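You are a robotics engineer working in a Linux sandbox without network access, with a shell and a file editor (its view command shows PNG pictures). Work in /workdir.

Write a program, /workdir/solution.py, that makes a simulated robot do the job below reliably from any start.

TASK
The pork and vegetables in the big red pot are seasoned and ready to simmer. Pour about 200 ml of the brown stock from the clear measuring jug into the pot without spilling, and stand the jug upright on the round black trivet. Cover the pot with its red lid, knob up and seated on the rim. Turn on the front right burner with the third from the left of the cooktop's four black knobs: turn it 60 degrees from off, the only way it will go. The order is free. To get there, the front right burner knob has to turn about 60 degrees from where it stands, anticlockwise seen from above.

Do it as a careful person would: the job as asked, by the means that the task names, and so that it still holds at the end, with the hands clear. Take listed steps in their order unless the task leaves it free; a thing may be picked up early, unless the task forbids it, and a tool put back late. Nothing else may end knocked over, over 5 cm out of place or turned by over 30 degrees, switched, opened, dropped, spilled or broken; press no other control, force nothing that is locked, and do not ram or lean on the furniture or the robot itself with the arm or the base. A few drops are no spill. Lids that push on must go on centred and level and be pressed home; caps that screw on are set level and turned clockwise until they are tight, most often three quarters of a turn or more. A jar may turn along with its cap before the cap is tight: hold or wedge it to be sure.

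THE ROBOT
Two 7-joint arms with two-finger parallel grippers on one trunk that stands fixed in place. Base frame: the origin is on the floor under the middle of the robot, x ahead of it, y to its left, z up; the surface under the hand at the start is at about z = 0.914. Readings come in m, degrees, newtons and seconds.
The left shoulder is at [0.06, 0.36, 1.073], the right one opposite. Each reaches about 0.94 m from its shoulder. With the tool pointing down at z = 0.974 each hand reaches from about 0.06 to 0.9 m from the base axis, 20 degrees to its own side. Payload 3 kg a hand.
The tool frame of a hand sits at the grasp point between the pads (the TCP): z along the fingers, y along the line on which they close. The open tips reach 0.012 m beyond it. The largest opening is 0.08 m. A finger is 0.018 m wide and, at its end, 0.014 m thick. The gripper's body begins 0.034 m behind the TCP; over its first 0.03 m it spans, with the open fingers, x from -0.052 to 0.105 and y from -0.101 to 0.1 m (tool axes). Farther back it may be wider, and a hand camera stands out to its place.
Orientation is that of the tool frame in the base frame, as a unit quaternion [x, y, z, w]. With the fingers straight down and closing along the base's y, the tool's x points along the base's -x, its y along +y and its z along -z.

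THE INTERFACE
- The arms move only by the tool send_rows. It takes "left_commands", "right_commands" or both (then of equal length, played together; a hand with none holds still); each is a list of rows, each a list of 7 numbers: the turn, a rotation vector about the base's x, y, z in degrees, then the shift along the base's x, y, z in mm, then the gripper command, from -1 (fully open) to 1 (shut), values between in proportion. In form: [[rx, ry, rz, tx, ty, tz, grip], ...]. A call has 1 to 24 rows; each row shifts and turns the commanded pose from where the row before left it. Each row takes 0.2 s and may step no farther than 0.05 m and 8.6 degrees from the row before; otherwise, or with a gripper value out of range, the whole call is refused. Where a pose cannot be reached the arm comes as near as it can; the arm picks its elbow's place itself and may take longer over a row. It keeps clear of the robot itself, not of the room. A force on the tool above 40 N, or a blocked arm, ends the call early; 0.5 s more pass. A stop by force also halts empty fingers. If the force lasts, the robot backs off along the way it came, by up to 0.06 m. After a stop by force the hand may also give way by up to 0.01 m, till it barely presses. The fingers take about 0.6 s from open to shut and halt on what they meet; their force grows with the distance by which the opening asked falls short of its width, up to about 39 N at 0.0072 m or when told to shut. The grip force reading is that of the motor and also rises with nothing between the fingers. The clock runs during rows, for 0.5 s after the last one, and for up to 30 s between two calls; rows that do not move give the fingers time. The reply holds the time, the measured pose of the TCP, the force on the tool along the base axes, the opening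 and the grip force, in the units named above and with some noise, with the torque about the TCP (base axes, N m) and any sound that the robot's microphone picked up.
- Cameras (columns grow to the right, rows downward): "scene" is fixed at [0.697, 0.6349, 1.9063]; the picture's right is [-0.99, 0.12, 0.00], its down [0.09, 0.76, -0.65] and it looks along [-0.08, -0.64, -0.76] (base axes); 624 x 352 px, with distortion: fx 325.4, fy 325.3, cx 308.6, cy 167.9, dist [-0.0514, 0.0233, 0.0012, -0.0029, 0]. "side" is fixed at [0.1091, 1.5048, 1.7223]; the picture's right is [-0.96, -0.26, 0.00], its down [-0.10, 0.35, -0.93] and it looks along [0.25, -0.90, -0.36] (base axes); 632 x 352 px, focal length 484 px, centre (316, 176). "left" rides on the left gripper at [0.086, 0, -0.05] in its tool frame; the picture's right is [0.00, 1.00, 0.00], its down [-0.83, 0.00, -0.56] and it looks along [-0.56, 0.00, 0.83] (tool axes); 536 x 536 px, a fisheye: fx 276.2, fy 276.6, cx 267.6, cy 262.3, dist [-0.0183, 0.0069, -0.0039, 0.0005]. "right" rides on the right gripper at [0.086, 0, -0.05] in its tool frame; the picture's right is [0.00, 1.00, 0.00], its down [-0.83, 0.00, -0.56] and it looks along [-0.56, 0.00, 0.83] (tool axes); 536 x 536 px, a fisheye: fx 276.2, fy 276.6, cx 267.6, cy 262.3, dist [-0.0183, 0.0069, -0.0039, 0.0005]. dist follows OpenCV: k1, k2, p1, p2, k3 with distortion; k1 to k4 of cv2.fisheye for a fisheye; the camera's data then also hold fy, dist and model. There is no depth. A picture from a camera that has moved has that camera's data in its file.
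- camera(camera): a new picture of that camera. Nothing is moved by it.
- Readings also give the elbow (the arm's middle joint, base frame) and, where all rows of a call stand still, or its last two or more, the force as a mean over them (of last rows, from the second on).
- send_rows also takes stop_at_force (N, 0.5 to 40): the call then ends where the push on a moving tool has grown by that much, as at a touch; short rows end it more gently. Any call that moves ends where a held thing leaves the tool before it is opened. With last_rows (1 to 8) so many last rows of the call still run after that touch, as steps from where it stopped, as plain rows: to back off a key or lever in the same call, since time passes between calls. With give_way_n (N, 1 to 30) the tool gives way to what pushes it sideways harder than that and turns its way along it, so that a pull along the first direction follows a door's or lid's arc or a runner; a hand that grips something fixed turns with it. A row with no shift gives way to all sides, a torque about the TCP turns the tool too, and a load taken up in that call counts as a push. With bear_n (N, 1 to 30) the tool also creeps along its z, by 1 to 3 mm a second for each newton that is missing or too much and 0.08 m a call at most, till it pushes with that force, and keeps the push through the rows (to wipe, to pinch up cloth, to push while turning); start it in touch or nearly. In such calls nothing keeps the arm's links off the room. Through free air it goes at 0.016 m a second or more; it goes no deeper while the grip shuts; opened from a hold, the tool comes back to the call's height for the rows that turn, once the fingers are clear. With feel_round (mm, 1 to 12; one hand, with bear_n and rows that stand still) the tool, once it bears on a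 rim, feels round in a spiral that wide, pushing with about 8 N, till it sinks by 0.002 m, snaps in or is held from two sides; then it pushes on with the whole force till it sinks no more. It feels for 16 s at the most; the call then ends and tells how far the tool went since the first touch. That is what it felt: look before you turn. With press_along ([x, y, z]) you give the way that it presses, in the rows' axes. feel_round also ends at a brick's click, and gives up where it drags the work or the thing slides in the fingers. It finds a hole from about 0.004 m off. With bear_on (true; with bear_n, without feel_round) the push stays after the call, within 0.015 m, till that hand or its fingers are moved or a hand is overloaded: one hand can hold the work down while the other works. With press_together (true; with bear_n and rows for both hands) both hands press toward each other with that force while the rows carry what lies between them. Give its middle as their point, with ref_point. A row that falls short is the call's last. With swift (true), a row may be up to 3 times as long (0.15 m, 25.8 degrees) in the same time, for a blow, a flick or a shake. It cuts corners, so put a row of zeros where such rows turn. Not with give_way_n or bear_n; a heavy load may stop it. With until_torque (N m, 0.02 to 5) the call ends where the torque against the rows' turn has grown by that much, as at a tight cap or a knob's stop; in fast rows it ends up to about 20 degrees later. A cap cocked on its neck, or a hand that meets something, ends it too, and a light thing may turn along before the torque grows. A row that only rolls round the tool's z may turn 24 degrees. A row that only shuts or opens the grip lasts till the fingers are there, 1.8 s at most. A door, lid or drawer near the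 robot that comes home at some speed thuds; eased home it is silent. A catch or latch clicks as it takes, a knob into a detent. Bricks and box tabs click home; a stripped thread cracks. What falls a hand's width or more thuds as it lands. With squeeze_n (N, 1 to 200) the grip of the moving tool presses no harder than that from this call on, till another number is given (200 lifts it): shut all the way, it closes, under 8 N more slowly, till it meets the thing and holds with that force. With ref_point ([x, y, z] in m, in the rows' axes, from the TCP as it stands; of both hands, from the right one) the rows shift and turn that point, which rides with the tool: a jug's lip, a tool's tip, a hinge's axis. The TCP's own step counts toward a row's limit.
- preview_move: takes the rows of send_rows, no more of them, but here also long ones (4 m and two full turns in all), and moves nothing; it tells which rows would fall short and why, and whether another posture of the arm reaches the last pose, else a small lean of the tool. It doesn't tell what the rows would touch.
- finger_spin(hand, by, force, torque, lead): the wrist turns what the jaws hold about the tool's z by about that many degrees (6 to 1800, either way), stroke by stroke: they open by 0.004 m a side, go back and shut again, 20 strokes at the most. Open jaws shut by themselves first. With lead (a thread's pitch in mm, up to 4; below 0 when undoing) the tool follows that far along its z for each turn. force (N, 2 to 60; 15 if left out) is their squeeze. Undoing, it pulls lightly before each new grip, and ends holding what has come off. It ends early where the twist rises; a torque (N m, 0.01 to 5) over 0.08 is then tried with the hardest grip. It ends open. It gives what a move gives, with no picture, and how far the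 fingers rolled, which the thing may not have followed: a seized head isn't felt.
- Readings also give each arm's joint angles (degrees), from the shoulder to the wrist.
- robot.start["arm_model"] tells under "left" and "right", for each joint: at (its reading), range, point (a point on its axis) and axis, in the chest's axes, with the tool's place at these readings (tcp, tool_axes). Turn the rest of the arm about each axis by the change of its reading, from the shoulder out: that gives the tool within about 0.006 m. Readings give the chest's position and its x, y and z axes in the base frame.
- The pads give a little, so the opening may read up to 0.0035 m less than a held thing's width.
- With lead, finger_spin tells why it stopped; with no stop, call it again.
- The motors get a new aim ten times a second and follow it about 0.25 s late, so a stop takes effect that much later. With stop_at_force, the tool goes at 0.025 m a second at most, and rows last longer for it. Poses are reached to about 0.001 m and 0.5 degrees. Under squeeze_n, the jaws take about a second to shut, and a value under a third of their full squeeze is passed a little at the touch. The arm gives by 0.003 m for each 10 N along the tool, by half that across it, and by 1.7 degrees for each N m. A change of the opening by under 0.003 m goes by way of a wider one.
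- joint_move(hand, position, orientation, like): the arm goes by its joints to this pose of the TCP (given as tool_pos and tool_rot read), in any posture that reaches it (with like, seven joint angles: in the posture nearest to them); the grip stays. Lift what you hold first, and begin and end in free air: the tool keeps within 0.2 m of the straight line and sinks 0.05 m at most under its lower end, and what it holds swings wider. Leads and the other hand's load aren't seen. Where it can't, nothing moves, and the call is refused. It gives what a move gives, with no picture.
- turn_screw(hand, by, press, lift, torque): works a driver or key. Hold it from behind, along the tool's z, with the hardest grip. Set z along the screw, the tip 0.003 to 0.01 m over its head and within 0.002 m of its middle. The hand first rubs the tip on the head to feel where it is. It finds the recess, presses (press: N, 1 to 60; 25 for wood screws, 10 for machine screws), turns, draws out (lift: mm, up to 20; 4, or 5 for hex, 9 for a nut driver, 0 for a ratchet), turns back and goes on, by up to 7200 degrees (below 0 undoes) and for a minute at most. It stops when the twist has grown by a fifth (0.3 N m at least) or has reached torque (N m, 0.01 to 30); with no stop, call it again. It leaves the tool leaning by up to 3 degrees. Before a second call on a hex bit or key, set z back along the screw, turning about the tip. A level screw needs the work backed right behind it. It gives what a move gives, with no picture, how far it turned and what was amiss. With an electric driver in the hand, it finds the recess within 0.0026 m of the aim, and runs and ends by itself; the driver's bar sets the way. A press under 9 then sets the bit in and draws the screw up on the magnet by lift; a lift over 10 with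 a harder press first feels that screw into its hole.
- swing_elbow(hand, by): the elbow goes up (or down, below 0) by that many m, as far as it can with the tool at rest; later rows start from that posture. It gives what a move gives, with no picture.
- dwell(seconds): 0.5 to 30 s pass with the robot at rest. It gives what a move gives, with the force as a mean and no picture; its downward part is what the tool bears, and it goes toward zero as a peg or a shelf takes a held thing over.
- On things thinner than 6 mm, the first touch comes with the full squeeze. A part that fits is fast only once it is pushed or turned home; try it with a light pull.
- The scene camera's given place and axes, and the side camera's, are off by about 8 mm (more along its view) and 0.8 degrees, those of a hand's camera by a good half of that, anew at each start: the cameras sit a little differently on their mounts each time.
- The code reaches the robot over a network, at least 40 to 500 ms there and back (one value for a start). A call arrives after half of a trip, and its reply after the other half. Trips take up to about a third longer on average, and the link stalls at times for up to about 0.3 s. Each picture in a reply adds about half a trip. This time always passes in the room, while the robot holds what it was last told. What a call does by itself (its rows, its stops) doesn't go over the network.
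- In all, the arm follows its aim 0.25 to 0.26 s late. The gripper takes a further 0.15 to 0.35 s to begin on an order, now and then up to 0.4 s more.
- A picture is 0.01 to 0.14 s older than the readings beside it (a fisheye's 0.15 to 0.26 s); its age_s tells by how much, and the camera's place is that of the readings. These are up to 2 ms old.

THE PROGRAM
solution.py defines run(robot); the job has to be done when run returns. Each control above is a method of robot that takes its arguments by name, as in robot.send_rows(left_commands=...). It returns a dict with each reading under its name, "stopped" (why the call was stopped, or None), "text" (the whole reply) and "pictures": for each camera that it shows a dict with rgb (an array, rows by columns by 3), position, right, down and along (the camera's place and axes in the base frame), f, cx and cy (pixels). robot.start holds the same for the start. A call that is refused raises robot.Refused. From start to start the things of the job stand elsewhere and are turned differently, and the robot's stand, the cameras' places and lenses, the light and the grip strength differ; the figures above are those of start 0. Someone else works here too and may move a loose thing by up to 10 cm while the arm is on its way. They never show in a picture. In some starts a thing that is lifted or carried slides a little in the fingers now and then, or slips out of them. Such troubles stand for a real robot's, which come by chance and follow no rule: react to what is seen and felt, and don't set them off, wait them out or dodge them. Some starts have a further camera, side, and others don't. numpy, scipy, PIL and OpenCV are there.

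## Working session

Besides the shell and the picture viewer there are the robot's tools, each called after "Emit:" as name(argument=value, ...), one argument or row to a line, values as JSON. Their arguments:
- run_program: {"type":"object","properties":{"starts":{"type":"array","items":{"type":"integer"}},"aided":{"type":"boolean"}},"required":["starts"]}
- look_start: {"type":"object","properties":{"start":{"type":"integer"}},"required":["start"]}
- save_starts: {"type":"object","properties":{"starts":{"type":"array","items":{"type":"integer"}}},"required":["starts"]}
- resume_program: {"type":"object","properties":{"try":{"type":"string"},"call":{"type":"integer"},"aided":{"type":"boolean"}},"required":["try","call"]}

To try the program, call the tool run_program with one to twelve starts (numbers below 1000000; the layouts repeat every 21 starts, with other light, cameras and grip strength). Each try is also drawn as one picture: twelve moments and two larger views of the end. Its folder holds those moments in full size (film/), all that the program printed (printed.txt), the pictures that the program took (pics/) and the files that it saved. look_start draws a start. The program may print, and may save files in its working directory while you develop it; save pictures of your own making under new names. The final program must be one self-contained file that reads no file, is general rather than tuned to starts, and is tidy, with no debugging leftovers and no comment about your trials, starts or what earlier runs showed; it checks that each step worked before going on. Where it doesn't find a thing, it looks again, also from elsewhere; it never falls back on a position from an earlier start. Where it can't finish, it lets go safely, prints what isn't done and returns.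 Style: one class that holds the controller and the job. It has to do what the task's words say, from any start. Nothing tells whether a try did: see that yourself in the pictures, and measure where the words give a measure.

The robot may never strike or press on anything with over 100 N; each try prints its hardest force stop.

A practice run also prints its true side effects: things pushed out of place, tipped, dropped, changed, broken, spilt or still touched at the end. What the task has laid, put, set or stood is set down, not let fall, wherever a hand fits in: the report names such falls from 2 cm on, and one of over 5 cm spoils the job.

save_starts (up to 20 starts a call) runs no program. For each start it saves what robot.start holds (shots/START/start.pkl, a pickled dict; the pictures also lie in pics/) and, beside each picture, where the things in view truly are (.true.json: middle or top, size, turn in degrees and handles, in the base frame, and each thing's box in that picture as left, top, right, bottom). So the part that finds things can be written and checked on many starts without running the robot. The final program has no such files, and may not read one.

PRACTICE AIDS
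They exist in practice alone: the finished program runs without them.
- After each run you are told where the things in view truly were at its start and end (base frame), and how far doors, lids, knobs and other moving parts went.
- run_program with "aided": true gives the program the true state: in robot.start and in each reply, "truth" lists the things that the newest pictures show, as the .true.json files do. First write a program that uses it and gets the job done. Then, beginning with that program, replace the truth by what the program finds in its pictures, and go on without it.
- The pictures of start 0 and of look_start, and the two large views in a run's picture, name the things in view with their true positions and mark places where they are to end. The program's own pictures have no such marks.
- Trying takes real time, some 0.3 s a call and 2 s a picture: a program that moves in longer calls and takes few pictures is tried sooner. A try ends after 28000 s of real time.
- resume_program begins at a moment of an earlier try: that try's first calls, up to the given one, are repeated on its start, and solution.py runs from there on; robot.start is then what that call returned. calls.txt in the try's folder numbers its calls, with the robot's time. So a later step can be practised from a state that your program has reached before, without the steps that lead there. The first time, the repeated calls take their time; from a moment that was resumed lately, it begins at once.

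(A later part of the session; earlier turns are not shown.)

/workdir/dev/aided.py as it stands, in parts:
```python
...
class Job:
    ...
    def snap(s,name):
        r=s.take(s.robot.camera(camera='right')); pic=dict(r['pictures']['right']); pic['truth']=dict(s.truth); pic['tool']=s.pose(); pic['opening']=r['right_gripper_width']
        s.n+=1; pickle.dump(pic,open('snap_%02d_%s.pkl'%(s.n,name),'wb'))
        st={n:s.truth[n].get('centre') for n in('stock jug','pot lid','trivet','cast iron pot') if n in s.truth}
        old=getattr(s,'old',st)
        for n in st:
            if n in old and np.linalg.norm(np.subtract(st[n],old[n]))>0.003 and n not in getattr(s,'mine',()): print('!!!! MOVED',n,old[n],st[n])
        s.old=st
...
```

```bash
cd /workdir && cat dev/vis.py dev/mont.py dev/kin.py && cat shots/0/pics/*scene.true.json | head -120
```

```text
import numpy as np, cv2, pickle, json, glob
from PIL import Image
def project(pic,P):
    d=np.asarray(P,float)-np.asarray(pic['position'])
    x=d@np.asarray(pic['right']);y=d@np.asarray(pic['down']);z=d@np.asarray(pic['along'])
    k=pic.get('dist'); fy=pic.get('fy',pic['f'])
    if pic.get('model')=='fisheye':
        r=np.maximum(np.hypot(x,y),1e-9);t=np.arctan2(r,z);t2=t*t
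        s=t*(1+t2*(k[0]+t2*(k[1]+t2*(k[2]+t2*k[3]))))/r
        u,v=x*s,y*s
    else:
        u,v=x/z,y/z
        if k is not None:
            r2=u*u+v*v;g=1+r2*(k[0]+r2*(k[1]+r2*k[4]))
            u,v=u*g+2*k[2]*u*v+k[3]*(r2+2*u*u),v*g+k[2]*(r2+2*v*v)+2*k[3]*u*v
    return np.stack([pic['f']*u+pic['cx'],fy*v+pic['cy']],-1)
def rect(pic,o,a,b,ra,rb,res):
    A,B=np.meshgrid(np.arange(ra[0],ra[1],res),np.arange(rb[0],rb[1],res))
    uv=project(pic,np.asarray(o)+A[...,None]*np.asarray(a)+B[...,None]*np.asarray(b)).astype(np.float32)
    return cv2.remap(pic['rgb'],uv[...,0],uv[...,1],cv2.INTER_CUBIC)
def grid(im,ra,rb,res,step=0.01):
    im=im.copy()
    for x in np.arange(np.ceil(ra[0]/step)*step,ra[1],step):
        for y in np.arange(np.ceil(rb[0]/step)*step,rb[1],step):
            big=abs(round(x/step))%5==0 and abs(round(y/step))%5==0
            cv2.circle(im,(int(round((x-ra[0])/res)),int(round((y-rb[0])/res))),2 if big else 1,(255,0,0) if big else (0,0,255),-1)
    return im
def load(f): return pickle.load(open(f,'rb'))
def save(im,f): Image.fromarray(im).save(f)
def stretch(im,lo=1,hi=99):
    a,b=np.percentile(im,[lo,hi]); return np.clip((im.astype(float)-a)/(b-a)*255,0,255).astype(np.uint8)
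import sys
from PIL import Image
# usage: mont.py out cols scale [crop=l,t,r,b] files...
out=sys.argv[1];cols=int(sys.argv[2]);sc=float(sys.argv[3]);fs=sys.argv[4:]
crop=None
if fs[0].startswith('crop='): crop=tuple(map(int,fs[0][5:].split(','))); fs=fs[1:]
ims=[Image.open(f).convert('RGB') for f in fs]
if crop: ims=[i.crop(crop) for i in ims]
ims=[i.resize((int(i.width*sc),int(i.height*sc)),Image.LANCZOS) for i in ims]
w=max(i.width for i in ims);h=max(i.height for i in ims)
W=Image.new('RGB',(w*cols,h*((len(ims)+cols-1)//cols)))
for k,i in enumerate(ims): W.paste(i,((k%cols)*w,(k//cols)*h))
W.save(out)
import numpy as np, pickle
from scipy.spatial.transform import Rotation as Rot
class Arm:
    def __init__(s,start,h):
        m=start['arm_model'][h]; c=np.array(start['chest position'])
        s.at=np.radians(m['at']); s.lim=np.radians(m['range']); s.pt=np.array(m['point'])+c
        s.ax=np.array(m['axis']); s.ax/=np.linalg.norm(s.ax,axis=1)[:,None]
        s.tcp=np.array(m['tcp'])+c; s.R=Rot.from_matrix(np.array(m['tool_axes']).T).as_matrix()
        s.K=[np.array([[0,-a[2],a[1]],[a[2],0,-a[0]],[-a[1],a[0],0]]) for a in s.ax]
    def fk(s,q):
        R=np.eye(3);t=np.zeros(3);P=[];A=[]
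        for i in range(7):
            P.append(R@s.pt[i]+t);A.append(R@s.ax[i])
            d=q[i]-s.at[i];K=s.K[i];Q=np.eye(3)+np.sin(d)*K+(1-np.cos(d))*K@K
            t=t+R@(s.pt[i]-Q@s.pt[i]);R=R@Q
        return R@s.tcp+t,R@s.R,np.array(P),np.array(A)
    def ik(s,p,R,q0,it=60,margin=0.03,pull=0.0):
        q=np.array(q0,float);lo=s.lim[:,0]+margin;hi=s.lim[:,1]-margin;mid=s.lim.mean(1)
        for k in range(it):
            p1,R1,P,A=s.fk(q)
            e=np.r_[p-p1,0.3*Rot.from_matrix(R@R1.T).as_rotvec()]
            if np.linalg.norm(e)<2e-4 and (pull==0 or k>20): break
            J=np.r_[np.cross(A,p1-P).T,0.3*A.T]
            free=np.ones(7,bool)
            for _ in range(3):
                Jf=J*free
                Ji=Jf.T@np.linalg.inv(Jf@Jf.T+4e-4*np.eye(6))
                dq=Ji@e
                if pull and k<20: dq+=(np.eye(7)-Ji@Jf)@(free*pull*-((q-mid)/(hi-mid))**3)
                bad=((q<=lo)&(dq<0))|((q>=hi)&(dq>0))
                if not (bad&free).any(): break
                free&=~bad
            n=np.abs(dq).max()
            q=np.clip(q+dq*min(1,0.3/max(n,1e-9)),lo,hi)
        return q,np.linalg.norm(e)
{"time_s": 0.0, "things": [{"name": "stock jug", "centre": [0.557, -0.123, 0.986], "size": [0.173, 0.12, 0.145], "yaw": 163.0, "tilt": 0, "foot_top_z": [0.914, 1.059], "handles": [[0.48, -0.1, 0.994]], "box": [304, 143, 352, 191]}, {"name": "cast iron pot", "centre": [0.9, -0.4, 0.999], "size": [0.339, 0.272, 0.11], "yaw": -98.0, "tilt": 0, "foot_top_z": [0.944, 1.054], "handles": [[0.879, -0.562, 1.046], [0.921, -0.239, 1.046]], "box": [199, 88, 268, 151]}, {"name": "trivet", "centre": [0.524, 0.237, 0.923], "size": [0.18, 0.18, 0.018], "yaw": 30.0, "tilt": 0, "foot_top_z": [0.914, 0.932], "box": [325, 240, 382, 296]}, {"name": "pot lid",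 "centre": [0.54, -0.371, 0.948], "size": [0.272, 0.272, 0.068], "yaw": -90.0, "tilt": 0, "foot_top_z": [0.914, 0.982], "handles": [[0.54, -0.371, 0.977]], "box": [291, 114, 354, 157]}, {"name": "red pot rim", "top": [0.9, -0.4, 1.054], "size": [0.28, 0.28], "yaw": -90.0}, {"name": "front right burner knob", "centre": [0.719, -0.278, 0.925], "handles": [[0.719, -0.278, 0.934]], "moves": "turns", "axis": [0.0, 0.0, 1.0], "pivot": [0.719, -0.278, 0.916], "now": 0.0, "shut_open": [0.0, 150.0], "box": [278, 148, 287, 157]}]}
```

```bash
cd /workdir && python - <<'E'
s=open('dev/aided.py').read()
s=s.replace("        s.now=r\n","        if 'right_tool_pos' in r: s.now=r\n")
s=s.replace("pic['opening']=r['right_gripper_width']","pic['opening']=s.now['right_gripper_width']")
open('dev/aided.py','w').write(s)
E
cp dev/aided.py solution.py
```

```text
(no output)
```

Emit:
run_program(
  starts=[1],
  aided=true,
)

```text
start 1: the program ran to its end; ended at 272 s after 125 calls; force stops 6, the hardest at 40 N; side effects: stock jug tipped; spilled 448 ml or g; stock jug was dropped, not set down; something was spilt; picture: runs/010_start1/film.png
truly, at the start (base frame, m): stock jug middle [0.461, -0.063, 0.986], turned -62.0 degrees; cast iron pot middle [0.85, -0.35, 0.999], turned -98.0 degrees; trivet middle [0.468, 0.365, 0.923], turned -92.0 degrees; pot lid middle [0.45, -0.341, 0.948], turned 3.0 degrees; red pot rim top [0.85, -0.35, 1.054], turned -90.0 degrees; front right burner knob middle [0.669, -0.228, 0.925], turned to 0.0 degrees (shut 0.0, open 150.0)
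truly, at the end (base frame, m): stock jug middle [0.552, -0.097, 0.962], turned 67.0 degrees; cast iron pot middle [0.85, -0.35, 0.999], turned -98.0 degrees; trivet middle [0.468, 0.365, 0.923], turned -92.0 degrees; pot lid middle [0.45, -0.341, 0.948], turned 3.0 degrees; red pot rim top [0.85, -0.35, 1.054], turned -90.0 degrees; front right burner knob middle [0.669, -0.228, 0.925], turned to 0.0 degrees (shut 0.0, open 150.0); rear right burner knob middle [0.669, -0.328, 0.925], turned to -0.0 degrees (shut 0.0, open 150.0); wooden spatula middle [0.795, -0.147, 0.923], turned -2.0 degrees; saucepan lid middle [0.815, 0.036, 1.059], turned 45.0 degrees; front left burner knob middle [0.669, 0.057, 0.925], turned to 0.0 degrees (shut 0.0, open 150.0); burner grate middle [0.815, -0.33, 0.929], turned -90.0 degrees; carrot slice middle [0.846, -0.354, 0.963], turned -91.0 degrees; burner head middle [0.815, -0.33, 0.916], turned -90.0 degrees; smoked pork chunk middle [0.866, -0.334, 0.963], turned -89.0 degrees
truly, parts that move: front right burner knob turns from 0 (shut) to 150 (open) degrees: 0 at the start, 0 to 0 on the way, 0 at the end; rear right burner knob turns from 0 (shut) to 150 (open) degrees: 0 at the start, 0 to 0 on the way, -0 at the end; front left burner knob turns from 0 (shut) to 150 (open) degrees: 0 at the start, 0 to 0 on the way, 0 at the end; rear left burner knob turns from 0 (shut) to 150 (open) degrees: 0 at the start, 0 to 0 on the way, 0 at the end; oven temperature dial turns from 0 (shut) to 260 (open) degrees: 0 at the start, 0 to 0 on the way, 0 at the end; oven mode dial turns from 0 (shut) to 270 (open) degrees: 0 at the start, 0 to 0 on the way, 0 at the end; top drawer slides from 0 (shut) to 475 (open) mm: 0 at the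 start, 0 to 0 on the way, 0 at the end; pepper mill crank turns from 0 (shut) to 360 (open) degrees: 0 at the start, 0 to 0 on the way, 0 at the end
53  -30  149   91   36   26 -208] m0 elb -0.2982 BAD
      held [-386.  -49. -159.] [-404.  -49. -137.] tilt 0 ang [   6.   40. -180.] M [-0.01, -0.04, -0.03]
231.2 grip       [ 0.85  -0.35   1.104] e 0.6 0.2 F [-0.5, -0.7, 0.2] w 0.0795 q [-153  -30  149   90   37   26 -209] m0 elb -0.2982 BAD
232.8 off        [ 0.798 -0.355  1.165] e 0.3 0.2 F [0.0, -0.3, 0.3] w 0.0795 q [-141  -19  137  100   32   28 -207] m2 elb -0.3039 BAD
      lid [0.45, -0.341, 0.948] [0.914, 0.982] [ 0.85  -0.35   1.054]
235.7 back       [ 0.588 -0.178  1.214] e 1.0 0.4 F [0.2, 0.4, -0.2] w 0.0795 q [-115   15  141  115  -22   60 -141] m23 elb -0.4013 
244.6 N0         [ 0.644 -0.12   1.13 ] e 1.3 0.3 F [0.1, -0.7, -0.2] w 0.0795 q [-118  -29  126   81   26   92   17] m38 elb -0.22 
246.8 grip       [ 0.644 -0.12   1.13 ] e 1.3 0.3 F [0.2, 0.8, 1.1] w 0.0349 q [-118  -29  126   81   26   92   17] m38 elb -0.22 
249.2 N1         [ 0.684 -0.242  1.055] e 1.1 0.3 F [-0.5, 0.4, -0.1] w 0.0349 q [-128  -34  122   88   38   86   33] m35 elb -0.2344 
251.6 prekn      [ 0.66  -0.22   0.997] e 7.5 2.8 F [3.5, -1.6, 16.7] w 0.0349 q [-101  -33  110  114   28   50   42] m54 elb -0.1829 BAD
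!!!! MOVED stock jug [0.6, -0.14, 0.975] [0.597, -0.139, 0.974]
253.2 at STOP    [ 0.66  -0.219  0.996] e 0.0 0.0 F [-0.8, -0.3, 2.2] w 0.0349 q [-102  -33  110  113   28   51   42] m53 elb -0.184 
256.1 grip       [ 0.66  -0.219  0.996] e 0.1 0.4 F [1.0, -0.4, 3.1] w 0.0 q [-101  -33  110  113   28   50   42] m54 elb -0.1833 
261.1 twist      [ 0.66  -0.22   0.996] e 0.9 0.7 F [-0.2, -0.3, 0.2] w 0.0 q [-113  -18  125  121   26   35  -19] m39 elb -0.2564 
263.1 grip       [ 0.66  -0.22   0.996] e 0.8 0.7 F [0.5, -0.3, -0.4] w 0.0351 q [-113  -18  125  121   26   35  -19] m39 elb -0.2564 
264.5 off        [ 0.648 -0.224  1.045] e 1.9 0.7 F [0.1, 0.3, 0.2] w 0.0351 q [-104  -10  116  122   14   39  -12] m48 elb -0.2945 
!!!! MOVED stock jug [0.597, -0.139, 0.974] [0.552, -0.097, 0.962]
266.2            [ 0.618 -0.192  1.144] e 1.3 0.9 F [0.6, -0.4, -0.6] w 0.0351 q [-100   10  120  118  -12   52   10] m43 elb -0.3857 
269.8 N4         [ 0.684 -0.244  1.054] e 1.7 0.8 F [-0.8, -1.0, 0.0] w 0.0351 q [-128  -33  123   89   37   85   34] m35 elb -0.2389 
272.4 home STOP  [ 0.523 -0.211  1.222] e 0.0 0.0 F [-0.3, -0.4, 0.1] w 0.0351 q [-100   21  127  108  -14   88   44] m36 elb -0.4351 
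stopped in row 9 (right hand): the arm was blocked (forearm on something outside); the commanded pose is now the measured one
```

```bash
cd /workdir && cut -c1-220 runs/010_start1/printed.txt | head -130
```

```text
  6.6 A          [ 0.575 -0.33   1.295] e 0.8 0.0 F [-0.3, 0.5, -0.3] w 0.0801 q [  5   2  -2  81   1 107   3] m71 elb -0.3575 
 10.0 B          [ 0.567 -0.032  1.287] e 142.9 4.5 F [-0.5, -0.2, -0.1] w 0.0801 q [ 27  40  11  24   1 131  30] m17 elb -0.2298 BAD
 14.5 C          [ 0.565 -0.106  1.284] e 142.3 4.6 F [0.2, -0.1, -0.2] w 0.0801 q [ 10   3  16  84   3  93 -61] m77 elb -0.323 BAD
 19.3 D          [ 0.53  -0.186  1.238] e 140.9 4.6 F [-0.1, -0.3, 0.0] w 0.0801 q [  12  -29   11  135  -27   41 -127] m38 elb -0.363 BAD
 22.3 E          [ 0.616 -0.442  1.235] e 142.6 4.7 F [-0.3, 0.2, -0.5] w 0.0801 q [  17  -22  -26  137  -24   13 -162] m37 elb -0.4099 BAD
 25.9 J0         [ 0.395 -0.181  1.152] e 142.0 4.5 F [0.1, -0.4, 0.8] w 0.0801 q [  26  -40    5  147   -8   62 -133] m27 elb -0.4161 BAD
 29.0 J1         [ 0.355 -0.087  1.111] e 141.3 4.4 F [0.1, -0.5, -0.1] w 0.0801 q [  8 -33  47 141 -23  69 -73] m33 elb -0.3165 BAD
 32.4 J2         [ 0.489 -0.117  1.171] e 141.3 4.6 F [-0.1, 0.4, 0.2] w 0.0801 q [  17  -13   12  118    1   74 -138] m55 elb -0.3414 BAD
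 35.0 J3         [ 0.393 -0.302  1.152] e 142.7 4.7 F [0.9, 0.3, 0.0] w 0.0801 q [  12  -50    1  154   -7   63 -152] m20 elb -0.3971 BAD
turn 118.0 -5.09444073770829 [ 0.504      -0.05019726  0.914     ]
 37.2 grip       [ 0.393 -0.301  1.152] e 142.6 4.7 F [-1.3, -0.7, -0.2] w 0.0598 q [  12  -50    1  154   -7   63 -152] m20 elb -0.3971 BAD
 40.7 over       [ 0.499 -0.268  1.175] e 141.9 4.8 F [0.5, 0.4, 0.2] w 0.0598 q [   6  -19    4  123    4   78 -106] m50 elb -0.3558 BAD
 42.3 pre        [ 0.499 -0.267  1.095] e 141.1 4.7 F [0.2, -0.7, 0.3] w 0.0598 q [   6  -17    4  133    5   66 -107] m40 elb -0.3551 BAD
 44.9 at         [ 0.5   -0.268  1.045] e 141.6 4.7 F [-0.4, 0.1, -0.2] w 0.0598 q [   6  -14    4  138    5   58 -107] m36 elb -0.3541 BAD
 47.7 grip       [ 0.5   -0.268  1.045] e 141.6 4.7 F [0.0, -0.2, 0.0] w 0.0001 q [   6  -14    4  138    5   58 -107] m36 elb -0.3532 BAD
 50.8 roll       [ 0.464 -0.201  1.093] e 141.7 4.8 F [0.0, 0.4, -1.0] w 0.0001 q [  7 -22  22 138 -19  64 -78] m35 elb -0.3316 BAD
 52.2 lift       [ 0.464 -0.201  1.123] e 141.3 4.8 F [0.2, -0.6, 0.4] w 0.0001 q [  6 -23  23 135 -17  68 -81] m38 elb -0.3337 BAD
weight -0.05
      held [-96. -58.  98.] [-172.  -53.   72.] tilt 0 ang [118. -28.   0.] M [0.01, 0.0, 0.01]
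 62.5 turn       [ 0.498 -0.19   1.123] e 141.1 4.6 F [0.0, -0.2, 0.8] w 0.0001 q [ -8  -1  24 110  10  94  24] m64 elb -0.3344 BAD
 63.5 low        [ 0.498 -0.191  1.104] e 142.0 4.6 F [-0.4, 0.2, -0.4] w 0.0001 q [ -7   0  24 112  10  92  23] m62 elb -0.3377 BAD
      held [-39.  58. 102.] [  2. 123. 129.] tilt 0 ang [ -5. -28.   0.] M [0.04, 0.02, 0.01]
 66.3 land       [ 0.498 -0.19   1.084] e 141.3 4.6 F [0.5, -1.0, -0.1] w 0.0001 q [ -7   0  24 114  10  89  23] m59 elb -0.3361 BAD
      landed [ 0.  0. -8.]
 71.3 unroll     [ 0.423 -0.184  1.037] e 141.2 4.2 F [-0.6, -0.4, -0.4] w 0.0001 q [ -4 -28  29 150  16  53  22] m24 elb -0.3147 BAD
      held [-66.  59.  47.] [-18. 124.  54.] tilt 0 ang [-5.  0.  0.] M [0.0, 0.03, -0.04]
 73.5 grip       [ 0.423 -0.184  1.037] e 141.2 4.2 F [0.1, 0.5, 0.2] w 0.0601 q [ -4 -28  29 150  16  53  22] m24 elb -0.3147 BAD
      jug off [-50.   0.   0.]
 74.8 up         [ 0.423 -0.184  1.096] e 141.6 4.2 F [-0.2, -0.3, 0.9] w 0.0601 q [ -3 -32  27 144  15  63  22] m30 elb -0.3159 BAD
 85.0 flip STOP  [ 0.424 -0.187  1.136] e 0.0 0.0 F [-0.4, -0.6, -0.1] w 0.0601 q [  35  -31  -12  140    3   66 -168] m33 elb -0.4298 
stopped in row 20 (right hand): the arm was blocked (forearm on something outside); the commanded pose is now the measured one
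 86.3 K0 STOP    [ 0.426 -0.185  1.132] e 0.0 0.0 F [-0.6, -0.2, 0.4] w 0.0601 q [  36  -33  -13  143    3   61 -172] m30 elb -0.4334 
stopped in row 4 (right hand): the arm was blocked (forearm on something outside); the commanded pose is now the measured one
 89.3 side0 STOP [ 0.43  -0.187  1.127] e 0.0 0.0 F [-0.8, -0.3, 0.7] w 0.0601 q [  33  -32  -11  144    6   60 -178] m30 elb -0.4272 
stopped in row 4 (right hand): the arm was blocked (forearm on something outside); the commanded pose is now the measured one
 90.9 side1 STOP [ 0.435 -0.186  1.123] e 0.0 0.0 F [-0.2, 0.2, 0.7] w 0.0601 q [  35  -32  -14  145    9   57 -185] m23 elb -0.4378 
stopped in row 4 (right hand): the arm was blocked (forearm on something outside); the commanded pose is now the measured one
 95.2 at         [ 0.496 -0.128  1.057] e 16.3 2.1 F [-2.6, -6.5, 28.5] w 0.0607 q [  41  -13  -16  139   18   44 -191] m18 elb -0.3728 BAD
!!!! MOVED stock jug [0.461, -0.063, 0.986] [0.472, -0.051, 0.986]
 97.8 grip       [ 0.498 -0.13   1.06 ] e 19.3 1.2 F [0.9, -9.0, 34.1] w 0.0 q [  40  -14  -16  139   16   44 -189] m19 elb -0.3719 BAD
101.2 roll       [ 0.512 -0.042  1.089] e 12.2 0.4 F [2.1, -8.2, 26.4] w 0.0 q [  44    7   -6  106  -10   79 -162] m46 elb -0.2832 BAD
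102.7 lift       [ 0.509 -0.042  1.106] e 1.5 0.6 F [0.5, 0.1, -5.7] w 0.0 q [  44    6   -5  104  -10   81 -162] m47 elb -0.2876 
weight 6.08
      held [13. 41. 70.] [ -4. -36.  87.] tilt 27 ang [  79.  -15. -124.] M [-0.01, -0.11, 0.0]
108.1 raise      [ 0.51  -0.042  1.266] e 1.0 0.5 F [0.4, 0.0, -6.8] w 0.0 q [  43    8   -4   78  -10  105 -166] m43 elb -0.2789 
115.0 near STOP  [ 0.648 -0.432  1.216] e 0.0 0.0 F [-0.6, 1.1, -5.6] w 0.0125 q [  23  -15  -29  127    2   27 -186] m22 elb -0.3996 
stopped in row 12 (right hand): the force on the tool passed its limit at 40 N (the readings are from after the stop); the commanded pose is now the measured one
      held [ 1. 47. 69.] [-20. -27.  92.] tilt 23 ang [   6.   40. -172.] M [-0.09, 0.23, 0.07]
116.5 overpot STOP [ 0.658 -0.434  1.211] e 0.0 0.0 F [-0.6, 0.2, -1.9] w 0.0001 q [  23  -13  -29  126    2   26 -186] m23 elb -0.3959 
stopped in row 4 (right hand): the force on the tool passed its limit at 40 N (the readings are from after the stop); the commanded pose is now the measured one
w0 3.13
129.7 pour STOP  [ 0.673 -0.437  1.206] e 0.0 0.0 F [-2.0, 2.8, -2.0] w 0.0001 q [  23  -10  -29  124    1   24 -184] m24 elb -0.3915 
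stopped in row 9 (right hand): the force on the tool passed its limit at 40 N (the readings are from after the stop); the commanded pose is now the measured one
      t 47.0 out 190
135.0 pour STOP  [ 0.676 -0.438  1.204] e 0.0 0.0 F [-0.4, 0.3, 0.4] w 0.0001 q [  22   -9  -29  124    0   23 -183] m25 elb -0.3896 
stopped in row 6 (right hand): the force on the tool passed its limit at 40 N (the readings are from after the stop); the commanded pose is now the measured one
      t 47.3 out 313
      held [-10.  33.  79.] [-29. -46.  81.] tilt 14 ang [  -1.   42. -176.] M [0.0, 0.09, 0.01]
146.8 back STOP  [ 0.682 -0.441  1.204] e 0.0 0.0 F [-2.1, 1.0, -0.3] w 0.0001 q [  22   -8  -28  124   -2   22 -180] m29 elb -0.3839 
stopped in row 5 (right hand): the force on the tool passed its limit at 40 N (the readings are from after the stop); the commanded pose is now the measured one
poured 476.0448521916412
158.7 away STOP  [ 0.679 -0.442  1.205] e 0.0 0.0 F [-1.1, 2.2, -0.1] w 0.0002 q [  21   -9  -28  126   -4   17 -180] m28 elb -0.3886 
stopped in row 4 (right hand): the force on the tool passed its limit at 40 N (the readings are from after the stop); the commanded pose is now the measured one
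165.9 neartr     [0.384 0.068 1.196] e 1.6 0.2 F [0.5, 0.1, -0.4] w 0.0001 q [  -3  -40   53  144  -26   10 -116] m30 elb -0.2848 
      held [-88. 206. 266.] [-127.  265.  229.] tilt 88 ang [  18.   62. -180.] M [0.0, -0.02, 0.0]
170.2 overtr     [0.436 0.244 1.073] e 0.9 0.4 F [-0.9, 0.3, 0.6] w 0.0001 q [-53 -54  98 118 -26  -8 -97] m25 elb -0.1006 
171.8 low        [0.437 0.244 1.033] e 1.4 0.5 F [0.3, -0.7, -1.1] w 0.0001 q [-54 -60 100 119 -24 -11 -94] m22 elb -0.0864 
      held [-22. 365.  50.] [-61. 417.   1.] tilt 88 ang [  26.   68. -180.] M [0.01, 0.01, -0.04]
174.6 land       [0.437 0.244 1.015] e 1.5 0.4 F [-0.5, 1.0, -0.4] w 0.0001 q [-55 -63 101 119 -23 -12 -92] m20 elb -0.0785 
      landed [ 0.  0. -8.]
182.6 unroll     [0.541 0.293 1.081] e 1.3 0.8 F [-0.2, -1.0, -0.9] w 0.0001 q [-104  -48  142   57   22   65 -159] m21 elb -0.1003 
      held [-98. 365.  56.] [-160.  417.   54.] tilt 88 ang [  26.   18. -180.] M [0.0, -0.01, -0.02]
184.9 grip       [0.541 0.293 1.081] e 1.2 0.8 F [-0.7, 1.6, 0.0] w 0.0597 q [-104  -48  142   57   22   65 -159] m21 elb -0.1003 
      jug off [ 125. -518.  -38.]
186.9 out        [0.501 0.275 1.08 ] e 1.9 0.8 F [0.1, 0.5, -0.8] w 0.0597 q [ -93  -41  136   74   22   58 -160] m28 elb -0.1099 
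188.5 up         [0.501 0.275 1.18 ] e 1.5 0.8 F [-0.1, -0.2, 0.5] w 0.0597 q [ -96  -41  134   59   22   73 -159] m30 elb -0.1212 
190.1 V3         [0.418 0.292 1.171] e 1.7 0.6 F [0.5, 0.8, -0.4] w 0.0597 q [ -77  -31  129   80   12   57 -150] m35 elb -0.1439 
195.9 Q0 STOP    [ 0.592 -0.086  1.197] e 0.0 0.0 F [1.1, 0.0, -0.3] w 0.0597 q [ -83   23  119  122  -55   43 -123] m44 elb -0.4398 
stopped in row 5 (right hand): the arm was blocked (forearm on something outside); the commanded pose is now the measured one
197.5 Q1 STOP    [ 0.606 -0.107  1.194] e 0.0 0.0 F [0.4, 0.0, 0.3] w 0.0597 q [ -84   24  117  122  -56   43 -124] m46 elb -0.4441 
stopped in row 4 (right hand): the arm was blocked (forearm on something outside); the commanded pose is now the measured one
199.7 grip       [ 0.606 -0.108  1.194] e 0.1 0.0 F [0.0, -0.5, 0.3] w 0.0797 q [ -84   24  117  122  -56   43 -124] m46 elb -0.4402 
200.7 L0 STOP    [ 0.602 -0.105  1.194] e 0.0 0.0 F [-0.2, 0.3, 0.4] w 0.0797 q [ -84   24  118  122  -57   43 -123] m45 elb -0.4439 
stopped in row 2 (right hand): the arm was blocked (forearm on something outside); the commanded pose is now the measured one
201.9 prelid STOP [ 0.599 -0.103  1.194] e 0.0 0.0 F [-0.1, 0.0, 1.3] w 0.0797 q [ -84   24  119  123  -57   43 -122] m45 elb -0.4445 
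stopped in row 2 (right hand): the arm was blocked (forearm on something outside); the commanded pose is now the measured one
205.8  STOP      [ 0.544 -0.172  1.131] e 0.0 0.0 F [0.4, -0.9, -0.3] w 0.0797 q [-127   24  149  143  -52   26 -126] m15 elb -0.4349 
stopped in row 11 (right hand): the arm was blocked (forearm on something outside); the commanded pose is now the measured one
207.8 at STOP    [ 0.544 -0.173  1.128] e 0.0 0.0 F [0.6, 0.7, -0.2] w 0.0797 q [-132   23  153  144  -48   25 -128] m10 elb -0.4251 
stopped in row 3 (right hand): the arm was blocked (forearm on something outside); the commanded pose is now the measured one
210.6 grip       [ 0.544 -0.173  1.128] e 0.2 0.0 F [0.3, 0.5, 0.0] w 0.0 q [-132   23  153  144  -48   24 -128] m10 elb -0.4251 
212.0 lift STOP  [ 0.543 -0.17   1.138] e 0.0 0.0 F [0.1, -0.3, 0.4] w 0.0 q [-128   24  150  143  -50   27 -127] m14 elb -0.4376 
stopped in row 4 (right hand): the arm was blocked (forearm on something outside); the commanded pose is now the measured one
weight -0.08
      held [-189.  159.   53.] [-207.  159.   76.] tilt 0 ang [   6.   39. -180.] M [-0.02, 0.01, 0.0]
215.4 raise STOP [ 0.544 -0.17   1.14 ] e 0.0 0.0 F [-0.3, 0.1, 0.6] w 0.0 q [-131   24  153  143  -47   26 -129] m10 elb -0.4285 
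stopped in row 3 (right hand): the arm was blocked (forearm on something outside); the commanded pose is now the measured one
      held [-190.  159.   54.] [-209.  159.   77.] tilt 0 ang [   6.   39. -180.] M [-0.01, 0.01, -0.04]
217.5 near STOP  [ 0.549 -0.181  1.141] e 0.0 0.0 F [-0.7, -0.3, -0.6] w 0.0 q [-135   23  155  143  -47   25 -130] m8 elb -0.4253 
stopped in row 3 (right hand): the arm was blocked (forearm on something outside); the commanded pose is now the measured one
      held [-194.  149.   52.] [-212.  148.   74.] tilt 0 ang [   6.   40. -180.] M [0.03, 0.0, 0.02]
224.1 over       [ 0.85  -0.35   1.142] e 0.5 0.3 F [-0.8, 0.3, 1.1] w 0.0 q [-147  -30  140   88   39   32 -209] m0 elb -0.2863 BAD
      held [-410.  -50. -130.] [-429.  -50. -108.] tilt 0 ang [   6.   40. -180.] M [0.0, -0.01, -0.03]
229.0 seat       [ 0.85  -0.349  1.104] e 0.9 0.3 F [0.0, -0.3, 0.2] w 0.0 q [-153  -30  149   91   36   26 -208] m0 elb -0.2982 BAD
      held [-386.  -49. -159.] [-404.  -49. -137.] tilt 0 ang [   6.   40. -180.] M [-0.01, -0.04, -0.03]
231.2 grip       [ 0.85  -0.35   1.104] e 0.6 0.2 F [-0.5, -0.7, 0.2] w 0.0795 q [-153  -30  149   90   37   26 -209] m0 elb -0.2982 BAD
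232.8 off        [ 0.798 -0.355  1.165] e 0.3 0.2 F [0.0, -0.3, 0.3] w 0.0795 q [-141  -19  137  100   32   28 -207] m2 elb -0.3039 BAD
      lid [0.45, -0.341, 0.948] [0.914, 0.982] [ 0.85  -0.35   1.054]
235.7 back       [ 0.588 -0.178  1.214] e 1.0 0.4 F [0.2, 0.4, -0.2] w 0.0795 q [-115   15  141  115  -22   60 -141] m23 elb -0.4013 
244.6 N0         [ 0.644 -0.12   1.13 ] e 1.3 0.3 F [0.1, -0.7, -0.2] w 0.0795 q [-118  -29  126   81   26   92   17] m38 elb -0.22 
246.8 grip       [ 0.644 -0.12   1.13 ] e 1.3 0.3 F [0.2, 0.8, 1.1] w 0.0349 q [-118  -29  126   81   26   92   17] m38 elb -0.22 
249.2 N1         [ 0.684 -0.242  1.055] e 1.1 0.3 F [-0.5, 0.4, -0.1] w 0.0349 q [-128  -34  122   88   38   86   33] m35 elb -0.2344 
251.6 prekn      [ 0.66  -0.22   0.997] e 7.5 2.8 F [3.5, -1.6, 16.7] w 0.0349 q [-101  -33  110  114   28   50   42] m54 elb -0.1829 BAD
!!!! MOVED stock jug [0.6, -0.14, 0.975] [0.597, -0.139, 0.974]
253.2 at STOP    [ 0.66  -0.219  0.996] e 0.0 0.0 F [-0.8, -0.3, 2.2] w 0.0349 q [-102  -33  110  113   28   51   42] m53 elb -0.184 
256.1 grip       [ 0.66  -0.219  0.996] e 0.1 0.4 F [1.0, -0.4, 3.1] w 0.0 q [-101  -33  110  113   28   50   42] m54 elb -0.1833 
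261.1 twist      [ 0.66  -0.22   0.996] e 0.9 0.7 F [-0.2, -0.3, 0.2] w 0.0 q [-113  -18  125  121   26   35  -19] m39 elb -0.2564 
263.1 grip       [ 0.66  -0.22   0.996] e 0.8 0.7 F [0.5, -0.3, -0.4] w 0.0351 q [-113  -18  125  121   26   35  -19] m39 elb -0.2564 
264.5 off        [ 0.648 -0.224  1.045] e 1.9 0.7 F [0.1, 0.3, 0.2] w 0.0351 q [-104  -10  116  122   14   39  -12] m48 elb -0.2945 
!!!! MOVED stock jug [0.597, -0.139, 0.974] [0.552, -0.097, 0.962]
266.2            [ 0.618 -0.192  1.144] e 1.3 0.9 F [0.6, -0.4, -0.6] w 0.0351 q [-100   10  120  118  -12   52   10] m43 elb -0.3857 
269.8 N4         [ 0.684 -0.244  1.054] e 1.7 0.8 F [-0.8, -1.0, 0.0] w 0.0351 q [-128  -33  123   89   37   85   34] m35 elb -0.2389 
272.4 home STOP  [ 0.523 -0.211  1.222] e 0.0 0.0 F [-0.3, -0.4, 0.1] w 0.0351 q [-100   21  127  108  -14   88   44] m36 elb -0.4351 
stopped in row 9 (right hand): the arm was blocked (forearm on something outside); the commanded pose is now the measured one
```

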